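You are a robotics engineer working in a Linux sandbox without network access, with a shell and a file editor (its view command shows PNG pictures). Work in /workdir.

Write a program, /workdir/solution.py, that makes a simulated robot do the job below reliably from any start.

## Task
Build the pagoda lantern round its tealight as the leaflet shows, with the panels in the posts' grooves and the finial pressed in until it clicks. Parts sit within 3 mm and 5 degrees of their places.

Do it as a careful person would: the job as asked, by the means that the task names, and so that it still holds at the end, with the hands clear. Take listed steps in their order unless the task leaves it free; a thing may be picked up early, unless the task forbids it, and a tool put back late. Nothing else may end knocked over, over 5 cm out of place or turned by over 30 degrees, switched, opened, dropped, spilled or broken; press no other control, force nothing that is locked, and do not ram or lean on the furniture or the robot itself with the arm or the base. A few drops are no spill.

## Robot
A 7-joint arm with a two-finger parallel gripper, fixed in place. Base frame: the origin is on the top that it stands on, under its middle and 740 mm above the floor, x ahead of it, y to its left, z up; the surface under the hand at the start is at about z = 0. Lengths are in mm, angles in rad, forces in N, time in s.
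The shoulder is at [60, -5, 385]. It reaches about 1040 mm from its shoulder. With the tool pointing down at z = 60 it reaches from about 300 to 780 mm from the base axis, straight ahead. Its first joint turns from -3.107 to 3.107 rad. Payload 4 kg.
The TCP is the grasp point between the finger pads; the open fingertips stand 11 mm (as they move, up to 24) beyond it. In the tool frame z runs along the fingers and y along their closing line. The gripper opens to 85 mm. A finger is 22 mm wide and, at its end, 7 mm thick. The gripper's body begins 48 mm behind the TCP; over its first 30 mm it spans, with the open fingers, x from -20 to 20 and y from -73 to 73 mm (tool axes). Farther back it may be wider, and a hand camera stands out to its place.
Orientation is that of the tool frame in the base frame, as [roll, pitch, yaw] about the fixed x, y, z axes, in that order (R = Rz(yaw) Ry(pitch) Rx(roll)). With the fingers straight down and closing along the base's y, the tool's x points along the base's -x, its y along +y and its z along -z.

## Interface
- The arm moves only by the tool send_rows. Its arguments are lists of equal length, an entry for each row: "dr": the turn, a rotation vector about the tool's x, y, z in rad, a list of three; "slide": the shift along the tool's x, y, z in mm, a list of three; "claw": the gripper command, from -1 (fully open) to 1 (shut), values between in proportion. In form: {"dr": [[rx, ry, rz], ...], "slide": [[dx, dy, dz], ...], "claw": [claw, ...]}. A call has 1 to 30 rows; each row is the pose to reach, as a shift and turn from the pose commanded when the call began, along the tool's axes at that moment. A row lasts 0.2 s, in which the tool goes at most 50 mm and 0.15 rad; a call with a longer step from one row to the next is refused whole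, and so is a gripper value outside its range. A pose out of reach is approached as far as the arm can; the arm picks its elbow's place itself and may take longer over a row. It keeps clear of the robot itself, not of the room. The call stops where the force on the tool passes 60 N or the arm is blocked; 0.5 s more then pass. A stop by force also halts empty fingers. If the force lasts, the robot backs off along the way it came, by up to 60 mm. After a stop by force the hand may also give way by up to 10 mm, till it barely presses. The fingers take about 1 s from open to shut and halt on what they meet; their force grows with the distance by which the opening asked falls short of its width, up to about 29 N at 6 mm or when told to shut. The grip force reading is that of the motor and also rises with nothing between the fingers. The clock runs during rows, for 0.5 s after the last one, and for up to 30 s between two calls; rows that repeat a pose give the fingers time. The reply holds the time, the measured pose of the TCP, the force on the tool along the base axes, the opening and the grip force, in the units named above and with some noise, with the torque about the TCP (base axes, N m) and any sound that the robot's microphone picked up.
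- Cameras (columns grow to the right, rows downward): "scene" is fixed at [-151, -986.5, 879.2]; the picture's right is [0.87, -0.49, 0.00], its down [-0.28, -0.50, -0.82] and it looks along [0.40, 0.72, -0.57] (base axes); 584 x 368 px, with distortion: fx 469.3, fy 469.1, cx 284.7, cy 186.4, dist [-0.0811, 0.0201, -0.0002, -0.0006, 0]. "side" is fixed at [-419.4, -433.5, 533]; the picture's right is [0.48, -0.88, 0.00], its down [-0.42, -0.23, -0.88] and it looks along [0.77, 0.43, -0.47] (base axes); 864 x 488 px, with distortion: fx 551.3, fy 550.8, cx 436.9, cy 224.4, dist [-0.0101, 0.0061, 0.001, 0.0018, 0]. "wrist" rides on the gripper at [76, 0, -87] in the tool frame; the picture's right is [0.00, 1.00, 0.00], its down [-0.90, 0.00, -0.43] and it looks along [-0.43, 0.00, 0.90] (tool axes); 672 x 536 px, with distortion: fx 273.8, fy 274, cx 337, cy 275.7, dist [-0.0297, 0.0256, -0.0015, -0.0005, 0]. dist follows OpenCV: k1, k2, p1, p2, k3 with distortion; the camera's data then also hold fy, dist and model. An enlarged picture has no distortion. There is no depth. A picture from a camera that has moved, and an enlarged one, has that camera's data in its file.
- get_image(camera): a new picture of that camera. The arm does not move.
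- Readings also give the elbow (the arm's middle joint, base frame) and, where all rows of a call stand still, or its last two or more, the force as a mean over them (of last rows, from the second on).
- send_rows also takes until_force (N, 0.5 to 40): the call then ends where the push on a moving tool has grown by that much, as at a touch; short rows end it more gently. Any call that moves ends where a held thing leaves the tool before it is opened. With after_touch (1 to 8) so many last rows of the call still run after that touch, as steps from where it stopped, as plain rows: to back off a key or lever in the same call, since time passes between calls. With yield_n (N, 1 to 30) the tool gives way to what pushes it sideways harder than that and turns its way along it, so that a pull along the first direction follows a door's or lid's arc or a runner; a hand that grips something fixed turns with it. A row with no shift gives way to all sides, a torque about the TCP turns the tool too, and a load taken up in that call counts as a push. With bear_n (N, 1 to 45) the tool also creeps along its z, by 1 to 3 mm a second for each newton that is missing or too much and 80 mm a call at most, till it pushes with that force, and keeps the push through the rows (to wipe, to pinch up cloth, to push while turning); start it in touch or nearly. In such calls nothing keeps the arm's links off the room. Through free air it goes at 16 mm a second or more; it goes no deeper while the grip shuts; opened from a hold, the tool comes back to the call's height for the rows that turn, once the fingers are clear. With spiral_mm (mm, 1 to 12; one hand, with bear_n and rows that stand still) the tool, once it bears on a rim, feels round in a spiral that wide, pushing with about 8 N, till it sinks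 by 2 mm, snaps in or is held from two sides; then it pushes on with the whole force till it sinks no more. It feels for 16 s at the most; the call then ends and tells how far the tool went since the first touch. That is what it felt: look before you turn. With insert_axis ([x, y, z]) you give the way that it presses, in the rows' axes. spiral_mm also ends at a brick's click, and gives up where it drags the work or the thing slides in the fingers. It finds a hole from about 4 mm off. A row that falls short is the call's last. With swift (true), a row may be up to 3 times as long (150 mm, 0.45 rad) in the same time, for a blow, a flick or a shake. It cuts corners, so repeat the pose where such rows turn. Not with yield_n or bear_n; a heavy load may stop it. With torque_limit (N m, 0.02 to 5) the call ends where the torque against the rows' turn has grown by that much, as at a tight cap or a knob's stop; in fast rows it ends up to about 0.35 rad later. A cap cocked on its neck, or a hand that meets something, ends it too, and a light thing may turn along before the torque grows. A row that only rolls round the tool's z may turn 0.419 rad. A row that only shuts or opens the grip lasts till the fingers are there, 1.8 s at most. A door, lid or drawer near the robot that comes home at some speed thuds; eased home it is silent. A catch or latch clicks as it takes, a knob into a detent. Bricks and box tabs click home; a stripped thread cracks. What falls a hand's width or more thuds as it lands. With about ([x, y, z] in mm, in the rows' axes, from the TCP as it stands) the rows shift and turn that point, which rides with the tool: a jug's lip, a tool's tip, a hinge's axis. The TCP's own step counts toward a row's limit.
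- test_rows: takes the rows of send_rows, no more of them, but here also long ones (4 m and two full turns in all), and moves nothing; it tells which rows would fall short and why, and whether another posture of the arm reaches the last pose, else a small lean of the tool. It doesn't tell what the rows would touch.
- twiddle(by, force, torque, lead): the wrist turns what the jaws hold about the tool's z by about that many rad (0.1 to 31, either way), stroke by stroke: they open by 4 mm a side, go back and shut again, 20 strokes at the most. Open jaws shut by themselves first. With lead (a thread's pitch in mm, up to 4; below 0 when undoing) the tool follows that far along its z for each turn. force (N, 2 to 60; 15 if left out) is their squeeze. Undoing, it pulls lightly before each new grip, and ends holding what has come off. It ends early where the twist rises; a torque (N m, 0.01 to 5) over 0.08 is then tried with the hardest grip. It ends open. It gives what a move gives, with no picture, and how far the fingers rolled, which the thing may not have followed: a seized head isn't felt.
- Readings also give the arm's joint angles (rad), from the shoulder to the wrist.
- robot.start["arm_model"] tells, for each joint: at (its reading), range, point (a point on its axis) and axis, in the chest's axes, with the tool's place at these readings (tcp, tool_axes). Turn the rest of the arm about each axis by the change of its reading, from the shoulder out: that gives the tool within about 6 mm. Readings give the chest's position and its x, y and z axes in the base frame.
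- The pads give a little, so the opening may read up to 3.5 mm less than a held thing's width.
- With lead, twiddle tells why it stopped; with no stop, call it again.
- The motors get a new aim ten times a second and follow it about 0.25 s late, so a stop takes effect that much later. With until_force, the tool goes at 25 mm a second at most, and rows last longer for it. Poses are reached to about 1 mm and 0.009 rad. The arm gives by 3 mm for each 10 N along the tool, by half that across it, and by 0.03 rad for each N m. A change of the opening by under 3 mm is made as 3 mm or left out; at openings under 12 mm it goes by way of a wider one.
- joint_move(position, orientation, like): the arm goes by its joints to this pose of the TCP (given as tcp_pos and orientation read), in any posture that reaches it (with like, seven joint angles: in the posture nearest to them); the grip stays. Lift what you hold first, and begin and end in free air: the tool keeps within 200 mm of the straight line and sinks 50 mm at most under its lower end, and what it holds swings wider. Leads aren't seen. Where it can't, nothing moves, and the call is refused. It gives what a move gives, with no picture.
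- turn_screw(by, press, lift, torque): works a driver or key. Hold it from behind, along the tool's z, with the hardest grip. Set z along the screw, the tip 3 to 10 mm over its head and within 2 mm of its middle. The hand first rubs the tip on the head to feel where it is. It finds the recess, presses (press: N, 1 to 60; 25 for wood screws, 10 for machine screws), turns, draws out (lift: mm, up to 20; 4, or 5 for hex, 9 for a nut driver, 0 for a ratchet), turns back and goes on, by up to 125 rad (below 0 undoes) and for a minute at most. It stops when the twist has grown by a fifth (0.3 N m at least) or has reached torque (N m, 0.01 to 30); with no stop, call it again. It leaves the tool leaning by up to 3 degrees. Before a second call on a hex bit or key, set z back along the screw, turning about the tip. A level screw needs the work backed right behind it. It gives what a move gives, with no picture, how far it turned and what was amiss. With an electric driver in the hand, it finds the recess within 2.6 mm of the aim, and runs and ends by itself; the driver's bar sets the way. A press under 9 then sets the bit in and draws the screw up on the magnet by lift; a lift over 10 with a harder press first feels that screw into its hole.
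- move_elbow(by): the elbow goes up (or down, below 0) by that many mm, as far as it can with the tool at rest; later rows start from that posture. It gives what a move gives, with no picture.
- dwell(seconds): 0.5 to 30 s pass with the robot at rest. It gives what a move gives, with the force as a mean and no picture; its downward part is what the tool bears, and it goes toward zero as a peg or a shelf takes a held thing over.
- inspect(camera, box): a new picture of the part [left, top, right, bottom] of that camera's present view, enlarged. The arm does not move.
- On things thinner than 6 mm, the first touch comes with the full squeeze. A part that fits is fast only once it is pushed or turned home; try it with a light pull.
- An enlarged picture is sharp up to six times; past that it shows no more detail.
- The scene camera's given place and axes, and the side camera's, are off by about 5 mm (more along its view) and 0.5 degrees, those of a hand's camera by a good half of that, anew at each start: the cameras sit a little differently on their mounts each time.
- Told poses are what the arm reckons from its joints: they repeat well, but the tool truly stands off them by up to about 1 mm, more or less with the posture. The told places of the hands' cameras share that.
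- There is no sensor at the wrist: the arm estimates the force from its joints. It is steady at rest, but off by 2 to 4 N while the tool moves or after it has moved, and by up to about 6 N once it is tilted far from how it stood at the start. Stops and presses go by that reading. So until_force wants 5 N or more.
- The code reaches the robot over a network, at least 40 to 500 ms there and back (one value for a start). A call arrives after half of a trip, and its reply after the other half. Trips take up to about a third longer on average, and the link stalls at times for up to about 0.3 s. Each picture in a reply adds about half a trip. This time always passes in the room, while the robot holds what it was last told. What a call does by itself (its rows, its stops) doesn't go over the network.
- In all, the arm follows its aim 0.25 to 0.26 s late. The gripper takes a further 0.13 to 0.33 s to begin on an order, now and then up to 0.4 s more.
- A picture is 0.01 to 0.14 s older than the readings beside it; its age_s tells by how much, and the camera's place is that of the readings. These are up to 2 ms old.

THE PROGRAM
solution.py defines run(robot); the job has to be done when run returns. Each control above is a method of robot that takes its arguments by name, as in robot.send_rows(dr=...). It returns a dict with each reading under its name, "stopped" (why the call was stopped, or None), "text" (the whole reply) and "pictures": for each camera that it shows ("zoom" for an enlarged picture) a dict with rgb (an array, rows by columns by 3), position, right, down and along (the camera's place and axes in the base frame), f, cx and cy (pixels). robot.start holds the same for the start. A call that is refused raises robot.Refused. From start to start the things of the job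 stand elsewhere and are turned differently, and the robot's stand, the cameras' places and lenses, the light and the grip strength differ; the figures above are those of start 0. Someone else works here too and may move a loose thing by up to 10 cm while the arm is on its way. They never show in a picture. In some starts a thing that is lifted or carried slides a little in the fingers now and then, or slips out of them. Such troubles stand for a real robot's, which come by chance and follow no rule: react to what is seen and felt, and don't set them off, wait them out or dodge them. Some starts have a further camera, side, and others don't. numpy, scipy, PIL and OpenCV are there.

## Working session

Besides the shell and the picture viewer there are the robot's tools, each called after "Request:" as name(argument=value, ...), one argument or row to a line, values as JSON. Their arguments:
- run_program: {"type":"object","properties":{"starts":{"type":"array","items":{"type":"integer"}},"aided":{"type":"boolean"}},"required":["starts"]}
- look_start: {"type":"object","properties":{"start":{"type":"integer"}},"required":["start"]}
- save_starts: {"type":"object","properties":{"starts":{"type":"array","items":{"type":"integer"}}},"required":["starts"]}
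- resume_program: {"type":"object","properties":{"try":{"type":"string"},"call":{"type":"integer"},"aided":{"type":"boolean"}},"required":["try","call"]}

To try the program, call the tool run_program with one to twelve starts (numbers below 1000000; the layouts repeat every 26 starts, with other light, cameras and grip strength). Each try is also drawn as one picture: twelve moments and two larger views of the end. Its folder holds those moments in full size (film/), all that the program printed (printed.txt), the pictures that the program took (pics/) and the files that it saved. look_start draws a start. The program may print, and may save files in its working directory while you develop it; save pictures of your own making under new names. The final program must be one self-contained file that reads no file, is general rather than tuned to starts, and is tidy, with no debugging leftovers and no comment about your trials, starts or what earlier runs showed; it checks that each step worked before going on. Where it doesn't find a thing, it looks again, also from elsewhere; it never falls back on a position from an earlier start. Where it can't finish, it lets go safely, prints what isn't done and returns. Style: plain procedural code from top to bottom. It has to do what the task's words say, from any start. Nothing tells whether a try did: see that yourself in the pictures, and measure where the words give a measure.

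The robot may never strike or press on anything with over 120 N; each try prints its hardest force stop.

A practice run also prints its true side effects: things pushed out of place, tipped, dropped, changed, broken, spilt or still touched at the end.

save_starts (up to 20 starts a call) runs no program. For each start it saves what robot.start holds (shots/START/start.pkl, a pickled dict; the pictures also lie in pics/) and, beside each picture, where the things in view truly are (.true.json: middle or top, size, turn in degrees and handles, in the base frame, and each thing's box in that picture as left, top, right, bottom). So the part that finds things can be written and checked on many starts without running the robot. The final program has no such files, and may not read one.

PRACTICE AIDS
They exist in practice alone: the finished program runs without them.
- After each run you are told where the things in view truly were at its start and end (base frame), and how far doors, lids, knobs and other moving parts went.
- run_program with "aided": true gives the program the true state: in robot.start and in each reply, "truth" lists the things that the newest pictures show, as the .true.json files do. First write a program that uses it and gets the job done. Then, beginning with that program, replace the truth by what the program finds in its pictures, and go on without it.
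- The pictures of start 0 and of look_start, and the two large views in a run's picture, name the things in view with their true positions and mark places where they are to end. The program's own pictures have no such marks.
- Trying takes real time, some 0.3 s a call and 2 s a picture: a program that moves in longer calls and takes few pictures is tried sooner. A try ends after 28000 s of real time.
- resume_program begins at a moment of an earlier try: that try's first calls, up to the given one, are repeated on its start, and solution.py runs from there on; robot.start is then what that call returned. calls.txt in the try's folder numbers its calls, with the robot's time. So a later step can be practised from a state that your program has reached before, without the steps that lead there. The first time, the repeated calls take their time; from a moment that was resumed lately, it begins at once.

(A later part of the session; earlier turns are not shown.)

View /workdir/out/e1.png

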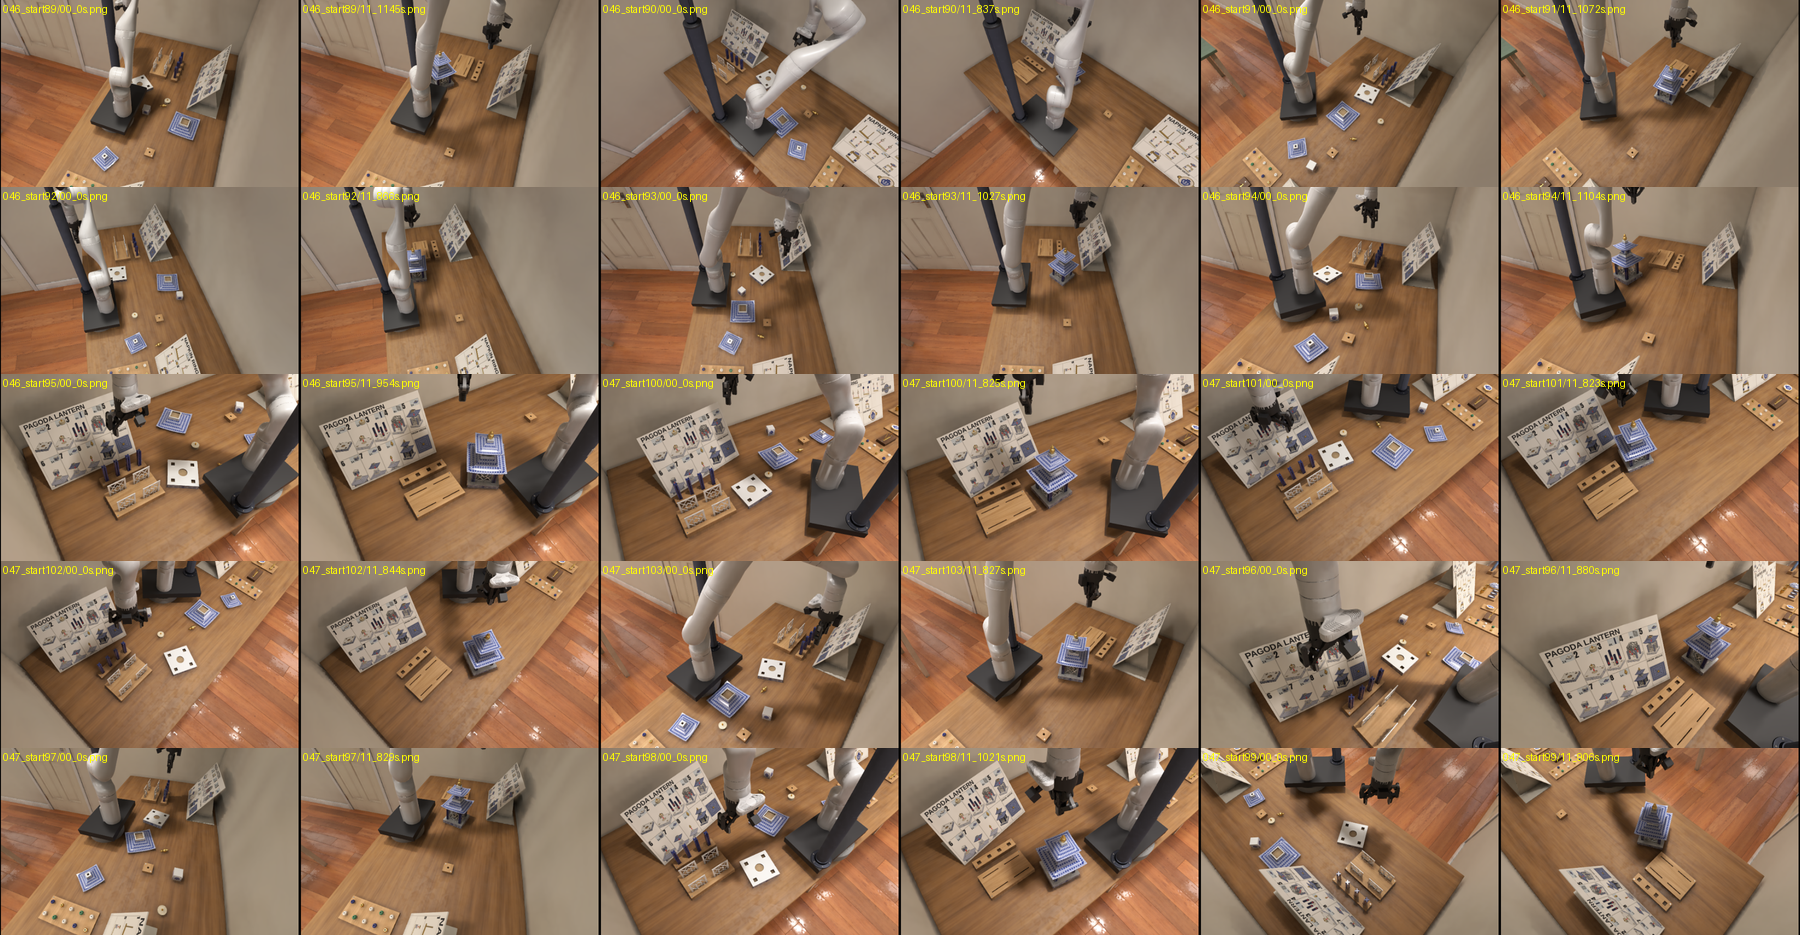

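View /workdir/out/e2.png

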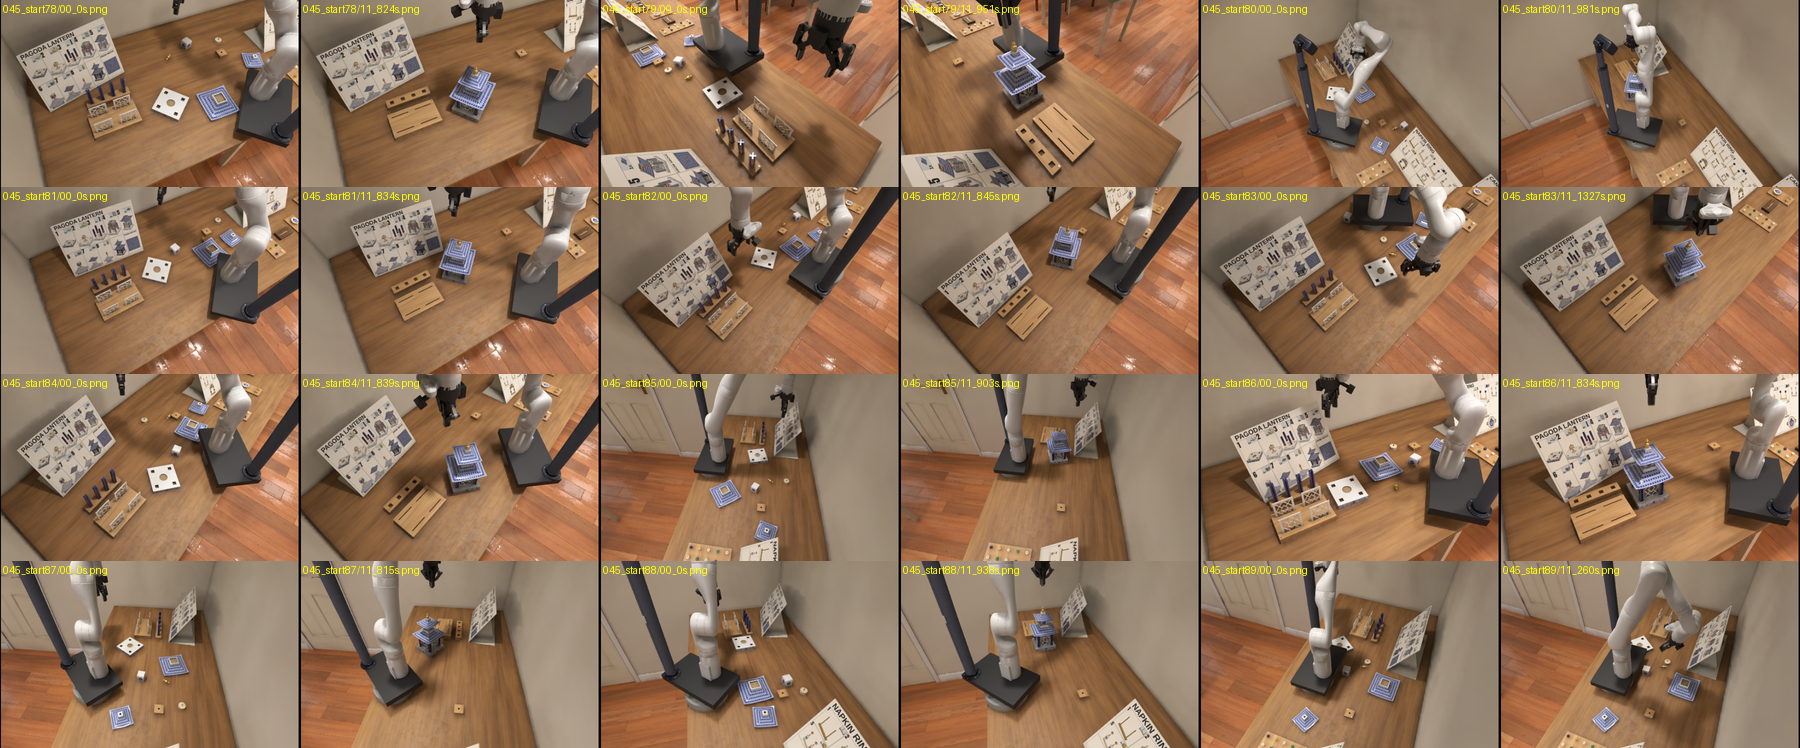

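```bash
cd /workdir; cat dev/final.sh; cp -r dev/src dev/src_047; dev/final.sh; wc solution.py; sed -n 1,420p solution.py
```

```text
#!/bin/bash
# strips the dev lines -> solution.py
cd /workdir; python3 - <<'P'
import glob,re,ast
src=''.join(open(f).read() for f in sorted(glob.glob('dev/src/[0-9]*.py')) if '89_log' not in f)
lines=[l for l in src.split('\n') if not re.match(r'\s*log\(',l) and not l.endswith('# dev')]
open('solution.py','w').write('\n'.join(lines).rstrip('\n')+'\n')
tree=ast.parse(open('solution.py').read())
names={n.id for n in ast.walk(tree) if isinstance(n,ast.Name) and isinstance(n.ctx,ast.Load)}
for f in tree.body:
    if isinstance(f,ast.FunctionDef):
        if f.name not in names and f.name!='run': print('unused def',f.name)
        st={n.id for n in ast.walk(f) if isinstance(n,ast.Name) and isinstance(n.ctx,ast.Store)}|{a.arg for a in f.args.args}
        ld={n.id for n in ast.walk(f) if isinstance(n,ast.Name) and isinstance(n.ctx,ast.Load)}
        if st-ld-{'_'}: print('unused in',f.name,st-ld-{'_'})
    elif isinstance(f,ast.Assign):
        for n in ast.walk(f):
            if isinstance(n,ast.Name) and isinstance(n.ctx,ast.Store) and n.id not in names: print('unused const',n.id)
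for bad in ('desc','log','true_of','checkpoint','open'):
    if bad in names: print('LEFT',bad)
P
python3 -m py_compile solution.py && wc -l solution.py
1989 solution.py
 1989 13102 98261 solution.py
"""Build the pagoda lantern: tealight, posts, panels, large roof, upper storey, small roof, finial.

Lengths are in mm and angles in degrees unless a name says otherwise. A pose is a 4 x 4 matrix in
the base frame. A part's own frame has its origin in the middle of its foot and z upward.
"""
from collections import namedtuple
from itertools import product

import cv2
import numpy as np
from scipy import ndimage, optimize
from scipy.spatial.transform import Rotation

S = {}


# ---------------------------------------------------------------- poses

def pose(x=0.0, y=0.0, z=0.0, yaw=0.0, pitch=0.0, roll=0.0):
    T = np.eye(4)
    T[:3, :3] = Rotation.from_euler('xyz', [roll, pitch, yaw], degrees=True).as_matrix()
    T[:3, 3] = x, y, z
    return T


def twist(d):
    """The pose of a shift d[:3] and a rotation vector d[3:] in rad."""
    T = np.eye(4)
    T[:3, :3] = Rotation.from_rotvec(d[3:]).as_matrix()
    T[:3, 3] = d[:3]
    return T


def untwist(T):
    return np.r_[T[:3, 3], Rotation.from_matrix(T[:3, :3]).as_rotvec()]


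def inv(T):
    return np.linalg.inv(T)


def apply(T, points):
    return np.asarray(points, float) @ T[:3, :3].T + T[:3, 3]


def shifted(T, d):
    T = T.copy()
    T[:3, 3] += d
    return T


def raised(T, dz):
    return shifted(T, (0, 0, dz))


def heading(v):
    return float(np.degrees(np.arctan2(v[1], v[0])))


def wrap(angle, period=360.0):
    return (angle + period / 2) % period - period / 2


def norm(v):
    return np.linalg.norm(v, axis=-1)


def tilt(T):
    return float(np.degrees(np.arccos(np.clip(T[2, 2], -1, 1))))


def turn_between(a, b):
    """The rotation vector that takes one unit vector to another."""
    axis = np.cross(a, b)
    return axis / (norm(axis) + 1e-12) * np.arctan2(norm(axis), a @ b)


def hand_pose(point, yaw, lean):
    """Fingers down, the camera's side toward yaw; a positive lean lowers the camera's side."""
    return pose(*point, yaw, lean, 180)


# ---------------------------------------------------------------- the kit's shapes
# An edge is a row: point, direction, the normals of its two faces, its rounding, and its kind.
# PLAIN edges show as a change of shade, OUTLINE edges also change colour where they bound the
# part in the picture, RIM edges always change colour toward their second face, and SMOOTH
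# edges show only where they bound the part.

PLAIN, OUTLINE, RIM, SMOOTH = range(4)
X, Y, Z = np.eye(3)

PLINTH_TOP, SOCKET_AT, SOCKET_FLOOR, RECESS_FLOOR = 24.0, 44.1, 8.0, 18.0
POST_LENGTH, PANEL_WIDTH, PANEL_HEIGHT = 116.0, 79.0, 98.0
RACK_FLOOR, RACK_TOP = 8.0, 26.0
FINIAL_BALL = 21.3


def edge(points, face_a, face_b, kind, step=2.0, rounding=0.0):
    points = np.array(points, float)
    along = np.r_[0, np.cumsum(norm(np.diff(points, axis=0)))]
    count = max(1, int(round(along[-1] / step)))
    ends = np.array([np.interp(np.linspace(0, along[-1], count + 1), along, c) for c in points.T]).T
    way = np.diff(ends, axis=0)
    rest = np.r_[face_a, face_b, rounding, kind]
    return np.hstack([(ends[1:] + ends[:-1]) / 2, way / norm(way)[:, None], np.tile(rest, (count, 1))])


def repeated(rows, times):
    """The edges together with their copies turned round the part's axis."""
    rows = np.vstack(rows)
    copies = []
    for k in range(times):
        copy = rows.copy()
        copy[:, :12] = apply(pose(yaw=360.0 * k / times), rows[:, :12].reshape(-1, 3)).reshape(-1, 12)
        copies.append(copy)
    return np.vstack(copies)


def moved(rows, d):
    return rows + np.r_[d, np.zeros(11)]


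def square(half, z, face_a, face_b, kind, step=2.0, rounding=0.0):
    end = half - 0.8
    return repeated([edge([(half, -end, z), (half, end, z)], face_a, face_b, kind, step, rounding)], 4)


def circle(radius, z, face_a, face_b, kind, count, rounding=0.0):
    return repeated([edge([(radius, -0.1, z), (radius, 0.1, z)], face_a, face_b, kind, 1, rounding)], count)


def block(half_x, half_y, low, high, x=0.0, y=0.0):
    """A box as its middle and half sizes."""
    return np.array([x, y, (low + high) / 2, half_x, half_y, (high - low) / 2])


def plinth_model():
    socket = moved(square(8.5, PLINTH_TOP, Z, -X, RIM, 1.5), (SOCKET_AT, SOCKET_AT, 0))
    return dict(edges=np.vstack([square(68, PLINTH_TOP, Z, X, RIM, 3), repeated([socket], 4),
                                 circle(20.15, PLINTH_TOP, Z, -X, RIM, 40)]),
                solids=[block(68, 68, 0, PLINTH_TOP)], colour='pale', turns=4)


def tealight_model(top=17.0, radius=19.0):
    flame = [(22.5, 3.75), (24.5, 3.65), (26.5, 3.2), (28.5, 2.55), (30.5, 1.8), (32.3, 0.95)]
    side = edge([(radius, 0, 1.5), (radius, 0, top - 1)], *[pose(yaw=a)[:3, 0] for a in (-3.75, 3.75)], SMOOTH, 1.5)
    return dict(edges=np.vstack([circle(radius, top, Z, X, OUTLINE, 72), circle(radius, 0.8, -Z, X, OUTLINE, 72),
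                                 circle(17, top, Z, Z, PLAIN, 36), repeated([side], 48)]),
                balls=np.array(flame), solids=[block(13.4, 13.4, 0, top - 1)],
                hull=[block(19, 8, 0, top), block(8, 19, 0, top), block(15, 15, 0, top), block(4, 4, top, 33)],
                colour='pale', turns=0)


def post_model(rounding=0.9):
    rows = [edge([(8, 8, 2), (8, 8, POST_LENGTH - 2)], X, Y, OUTLINE, 2.5, rounding)]
    for z, face in ((POST_LENGTH, Z), (0, -Z)):
        for s in (1, -1):
            rows.append(edge([(8, 3 * s, z), (8, 7 * s, z)], face, X, OUTLINE, 0.7, rounding))
            rows.append(edge([(4.8, 2 * s, z), (7, 2 * s, z)], face, -s * Y, PLAIN, 0.8, rounding))
        rows.append(edge([(4.05, -1.5, z), (4.05, 1.5, z)], face, X, PLAIN, 0.75))
    corners = [block(2.6, 2.6, 0.4, POST_LENGTH - 0.4, 5 * a, 5 * b) for a in (1, -1) for b in (1, -1)]
    return dict(edges=repeated(rows, 4), solids=corners + [block(4, 4, 0, POST_LENGTH)],
                hull=[block(8, 8, 0, POST_LENGTH)], colour='navy', turns=4)


def panel_model():
    w, h, t = PANEL_WIDTH / 2, PANEL_HEIGHT, 1.5
    rows = []
    for z, face in ((h, Z), (0, -Z)):
        rows.append(edge([(1 - w, t, z), (w - 1, t, z)], face, Y, OUTLINE, 2))
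        rows.append(edge([(w, -1.0, z), (w, 1.0, z)], face, X, OUTLINE, 0.12))
    for s in (1, -1):
        rows.append(edge([(w, s * t, 1), (w, s * t, h - 1)], X, s * Y, OUTLINE, 2.5))
    return dict(edges=repeated(rows, 2), solids=[block(w, t, 0, h)], colour='pale', turns=2)


def roof_model(half, eave, sweep, neck, top, collar, hole, flare, lip, bevel=0.6, power=3.0):
    """half, eave, sweep: the eaves' half width, height and rise at the corners; neck, top, collar:
    the collar's foot, top and half width; hole, flare: its opening's half width and chamfer."""
    u = np.linspace(-0.98, 0.98, 25)
    line = np.c_[np.full(25, half), half * u, eave + sweep * np.abs(u) ** power]
    rows = [edge(line, Z, X, RIM, half / 25),
            edge([(collar, collar, neck + 1), (collar, collar, top - 1)], X, Y, PLAIN, 2)]
    edges = np.vstack([repeated(rows, 4), square(collar, top, Z, X, PLAIN, collar / 8, bevel),
                       square(collar, neck, X, X, PLAIN, collar / 6),
                       square(hole, top - flare, Z, -X, RIM, max(hole / 8, 0.8))])
    steps = [block(collar + f * (half - collar), collar + f * (half - collar), eave - 2, eave + g * (neck - eave))
             for f, g in ((0.15, 0.7), (0.35, 0.4), (0.6, 0.15))]
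    opening = hole + flare
    walls = [block((collar - opening) / 2, collar - 0.3, neck, top - 0.3, s * (collar + opening) / 2 - 0.3 * s)
             for s in (1, -1)]
    walls += [w[[1, 0, 2, 4, 3, 5]] for w in walls]
    return dict(edges=edges, solids=steps + walls + [block(half - 0.5, half - 0.5, eave - 2.5, eave - 0.5)],
                hull=steps + [block(half, half, eave - 3, eave + sweep), block(collar, collar, 0, top),
                              block(lip, lip, 0, eave)], colour='pale', turns=4)


def storey_model(bevel=1.2):
    slope = (X + Z) / np.sqrt(2)
    rows = [edge([(21, 21, 2.5), (21, 21, 47.5)], X, Y, OUTLINE)]
    rings = [square(21 - bevel, 50, Z, slope, OUTLINE), square(21, 50 - bevel, slope, X, OUTLINE),
             square(21 - bevel, 0, -Z, slope * (1, 1, -1), OUTLINE), square(21, bevel, slope * (1, 1, -1), X, OUTLINE)]
    return dict(edges=np.vstack([repeated(rows, 4)] + rings),
                solids=[block(21, 21, bevel, 50 - bevel), block(21 - bevel, 21 - bevel, 0, 50)],
                colour='pale', turns=4)


def finial_model():
    """The finial is turned on a lathe: its outline is that of a chain of balls (height, radius)."""
    balls = [(4.2, 4), (5.6, 4), (7, 4), (FINIAL_BALL, 10.8), (36.4, 6.8), (41.3, 3.5), (43, 2.8), (44.8, 2), (47, 1.05)]
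    return dict(edges=np.vstack([circle(8, 10.1, -Z, X, OUTLINE, 36), circle(2.7, 0, -Z, X, OUTLINE, 16)]),
                balls=np.array(balls, float), solids=[block(5.6, 5.6, 10.3, 14)],
                hull=[block(4, 4, 0, 10), block(9, 9, 10, 31), block(5, 5, 31, 47)], colour='gold', turns=0)


def holder_model():
    """The wooden block with a hole that is screwed to the table."""
    return dict(edges=np.vstack([square(24, 20, Z, X, PLAIN), circle(4.8, 20, Z, -X, PLAIN, 24)]),
                solids=[block(24, 24, 0, 20)], colour='pit', turns=4)


MODELS = {'plinth': plinth_model(), 'tealight': tealight_model(), 'post': post_model(), 'panel': panel_model(),
          'large roof': roof_model(78, 11, 8.5, 39, 54, 27, 21.5, 0.6, 58.5, 0.0),
          'upper storey': storey_model(),
          'small roof': roof_model(52, 10, 6, 31, 45, 12, 4.25, 1.7, 27.5, 0.3),
          'finial': finial_model(), 'holder': holder_model()}
# The robot's stand: its plate and the head of its mast as boxes, its round parts as x, y, radius and height.
PLATE, MAST_HEAD = block(108, 177, 68, 101, 12, 43), block(55, 55, 790, 900, -35, 180)
COLUMNS = np.array([(-53, 180, 30, 900), (-53, 180, 44, 116), (0, 0, 108, 68), (60, 0, 50, 440)])
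STAND = np.array([PLATE] + [block(radius, radius, 0, min(top, 300), x, y) for x, y, radius, top in COLUMNS])
KIT = {'plinth': 1, 'large roof': 1, 'small roof': 1, 'panel': 4, 'post': 4, 'upper storey': 1, 'tealight': 1, 'finial': 1}
LENGTH = {'post': POST_LENGTH, 'panel': PANEL_HEIGHT, 'upper storey': 50}  # of the parts whose ends are alike


def variants(name):
    """The turns that leave a part looking the same."""
    turns = MODELS[name]['turns'] or 16
    return [pose(yaw=360.0 * k / turns) for k in range(turns)]


def end_for_end(name, T):
    return T @ pose(z=LENGTH[name], roll=180)


# ---------------------------------------------------------------- pictures

def camera_pose(raw):
    T = np.eye(4)
    T[:3, :3] = Rotation.from_matrix(np.array([raw['right'], raw['down'], raw['along']]).T).as_matrix()
    T[:3, 3] = raw['position']
    return T


def picture(raw, on_hand):
    """A picture without distortion, with the hand's pose and opening if it rode on the hand."""
    rgb, f = np.ascontiguousarray(raw['rgb'], np.uint8), float(raw['f'])
    if raw.get('dist') is not None:
        given = np.array([[f, 0, raw['cx']], [0, raw.get('fy', f), raw['cy']], [0, 0, 1]])
        wanted = np.array([[f, 0, raw['cx']], [0, f, raw['cy']], [0, 0, 1]])
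        maps = cv2.initUndistortRectifyMap(given, np.array(raw['dist'], float), None, wanted, rgb.shape[1::-1], cv2.CV_32FC1)
        rgb = cv2.remap(rgb, *maps, cv2.INTER_LINEAR, borderMode=cv2.BORDER_REPLICATE)
    pic = dict(rgb=rgb.astype(np.float32), f=f, centre=np.array([raw['cx'], raw['cy']], float),
               told=camera_pose(raw), hand=None)
    if on_hand:
        pic.update(hand=pic['told'] @ inv(S['told mount']), gap=S['gap'])
        pic['hand'][:3, 3] = S['hand'][:3, 3]
        S['hand'] = pic['hand']
    return pic


def eye(pic):
    return pic['told'] if pic['hand'] is None else pic['hand'] @ S['mount']


def project(pic, points):
    local = apply(inv(eye(pic)), points)
    depth = np.maximum(local[..., 2:], 1e-3)
    return local[..., :2] / depth * pic['f'] + pic['centre']


def within(pic, uv, border=0):
    height, width = pic['rgb'].shape[:2]
    return ((uv[..., 0] >= border) & (uv[..., 0] <= width - 1 - border)
            & (uv[..., 1] >= border) & (uv[..., 1] <= height - 1 - border))


def lookup(image, uv):
    u = np.clip(np.rint(uv[..., 0]), 0, image.shape[1] - 1).astype(np.intp)
    v = np.clip(np.rint(uv[..., 1]), 0, image.shape[0] - 1).astype(np.intp)
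    return image[v, u]


def step_up(value, low, high):
    return np.clip((value - low) / (high - low), 0, 1)


def tones(pic):
    """Warmth and yellowness of each pixel, measured against the table's wood."""
    if 'tones' not in pic:
        r, g, b = np.log(cv2.GaussianBlur(np.float32(pic['rgb']), (0, 0), 0.7) + 6).transpose(2, 0, 1)
        red, blue = pic.get('wood') or S['wood']
        pic['tones'] = (r - b - red - blue, (g - b - blue) - 1.25 * (r - g - red))
    return pic['tones']


def colour(pic, name):
    """How much each pixel looks like that colour, from 0 to 1."""
    if name not in pic:
        warmth, yellow = tones(pic)
        if name == 'pale':
            found = step_up(warmth, 0.0, -0.45)
        elif name == 'blue':
            found = step_up(yellow, -0.02, -0.12) * step_up(warmth, -0.5, -0.7)
        elif name == 'navy':
            found = step_up(yellow, -0.08, -0.3) * step_up(warmth, 0.0, -0.3)
        elif name == 'pit':
            grey = pic['rgb'].mean(axis=2).astype(np.uint8)
            wood = cv2.blur((warmth > -0.3).astype(np.float32), (21, 21))
            found = step_up(grey / (cv2.medianBlur(grey, 21) + 1.0), 0.8, 0.5) * step_up(wood, 0.7, 0.9)
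        else:
            found = step_up(yellow, 0.12, 0.3) * step_up(warmth, -0.35, -0.1)
        pic[name] = found.astype(np.float32)
    return pic[name]


def fingertip(gap):
    """How far the fingertips stand beyond the TCP at that opening."""
    return float(np.sqrt(57.5 ** 2 - (gap / 2 - 5.7) ** 2) - 33.2)


def hand_boxes(gap):
    tip, inner = fingertip(gap), gap / 2
    boxes = [block(38, 40, -145, -70), block(20, 40, -75, -47)]
    for s in (1, -1):
        boxes += [block(11, 3.75, tip - 37.5, tip, y=s * (inner + 3.75)),
                  block(9, 4, tip - 37.5, tip - 6, y=s * (inner + 10)),
                  block(19.5, 16, -75, tip - 37, y=s * (inner + 16.5)),
                  block(14, 20, -90, tip - 45, y=s * min(inner + 26, 53))]
    return boxes


def corners(boxes):
    signs = np.array([(a, b, c) for a in (-1, 1) for b in (-1, 1) for c in (-1, 1)])
    return boxes[:, None, :3] + boxes[:, None, 3:] * signs


def fill_box(image, pic, box, value):
    """Paint a box, given by its corners, into an image of the picture's size."""
    if (apply(inv(eye(pic)), box)[:, 2] > 5).all():
        cv2.fillConvexPoly(image, cv2.convexHull(np.rint(project(pic, box)).astype(np.int32)), float(value))
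    return image


def unmasked(pic):
    """1 where the picture shows the room and 0 where it shows the hand or the robot's stand."""
    mask = np.ones(pic['rgb'].shape[:2], np.float32)
    for box in corners(STAND):
        fill_box(mask, pic, box, 0)
    if pic['hand'] is not None:
        for box in apply(pic['hand'], corners(np.array(hand_boxes(pic['gap'])[1:]) + (0, 0, 0, 2, 2, 2))):
            fill_box(mask, pic, box, 0)
    return mask


def hidden(origin, points, T, boxes, margin):
    """Which points are hidden from the origin by these boxes, which stand at pose T."""
    if not len(points) or not len(boxes):
        return np.zeros(len(points), bool)
    back, boxes = inv(T), np.array(boxes)
    start = apply(back, origin)
    way = (apply(back, points) - start)[:, None]
    way = np.where(np.abs(way) < 1e-9, 1e-9, way)
    half = np.maximum(boxes[:, 3:] + margin, 0.05)
    a, b = (boxes[:, :3] - half - start) / way, (boxes[:, :3] + half - start) / way
    enter, leave = np.minimum(a, b).max(axis=2), np.maximum(a, b).min(axis=2)
    return ((enter < leave) & (enter < 1) & (leave > 0)).any(axis=1)


def in_sight(pic, points, others=()):
    """Which points the picture shows, with the hand and the other things (pose, boxes) in the way."""
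    origin = eye(pic)[:3, 3]
    seen = within(pic, project(pic, points), 4)
    if pic['hand'] is not None:
        seen[seen] = ~hidden(origin, points[seen], pic['hand'], hand_boxes(pic['gap']), 0.4)
    for T, boxes in others:
        seen[seen] = ~hidden(origin, points[seen], T, boxes, 0.5)
    return seen


# ---------------------------------------------------------------- fitting a shape to pictures

def ball_outlines(balls, origin):
    """Points, outward normals and directions of the outline of a chain of balls on the z axis."""
    rows = []
    for z, radius in balls:
        view = origin - z * Z
        distance = norm(view)
        view = view / distance
        a = np.cross(view, X if abs(view[0]) < 0.9 else Y)
        a /= norm(a)
        angle = np.linspace(0, 2 * np.pi, int(8 + 5 * radius), endpoint=False)[:, None]
        out = np.cos(angle) * a + np.sin(angle) * np.cross(view, a)
        rows.append(np.hstack([z * Z + radius * (out + view * radius / distance), out, np.cross(view, out)]))
    return np.vstack(rows).reshape(-1, 3, 3).transpose(1, 0, 2)


def contour(pic, model, T, others=()):
    """The model's edges as the picture should show them: the points in the part's frame, their
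    pixels, their normals in the picture (outward), and whether the colour changes across them."""
    origin = apply(inv(T), eye(pic)[:3, 3])
    rows = model['edges']
    point, way, face_a, face_b, rounding, kind = *rows[:, :12].reshape(-1, 4, 3).transpose(1, 0, 2), *rows[:, 12:].T
    view = origin - point
    view /= norm(view)[:, None]
    facing_a, facing_b = (face_a * view).sum(axis=1), (face_b * view).sum(axis=1)
    bounding = (facing_a > 0) != (facing_b > 0)
    across = np.cross(way, view)
    across /= norm(across)[:, None] + 1e-9
    between = face_a + face_b
    out = np.where(((kind == RIM) & ~bounding)[:, None], face_b - face_a, between)
```

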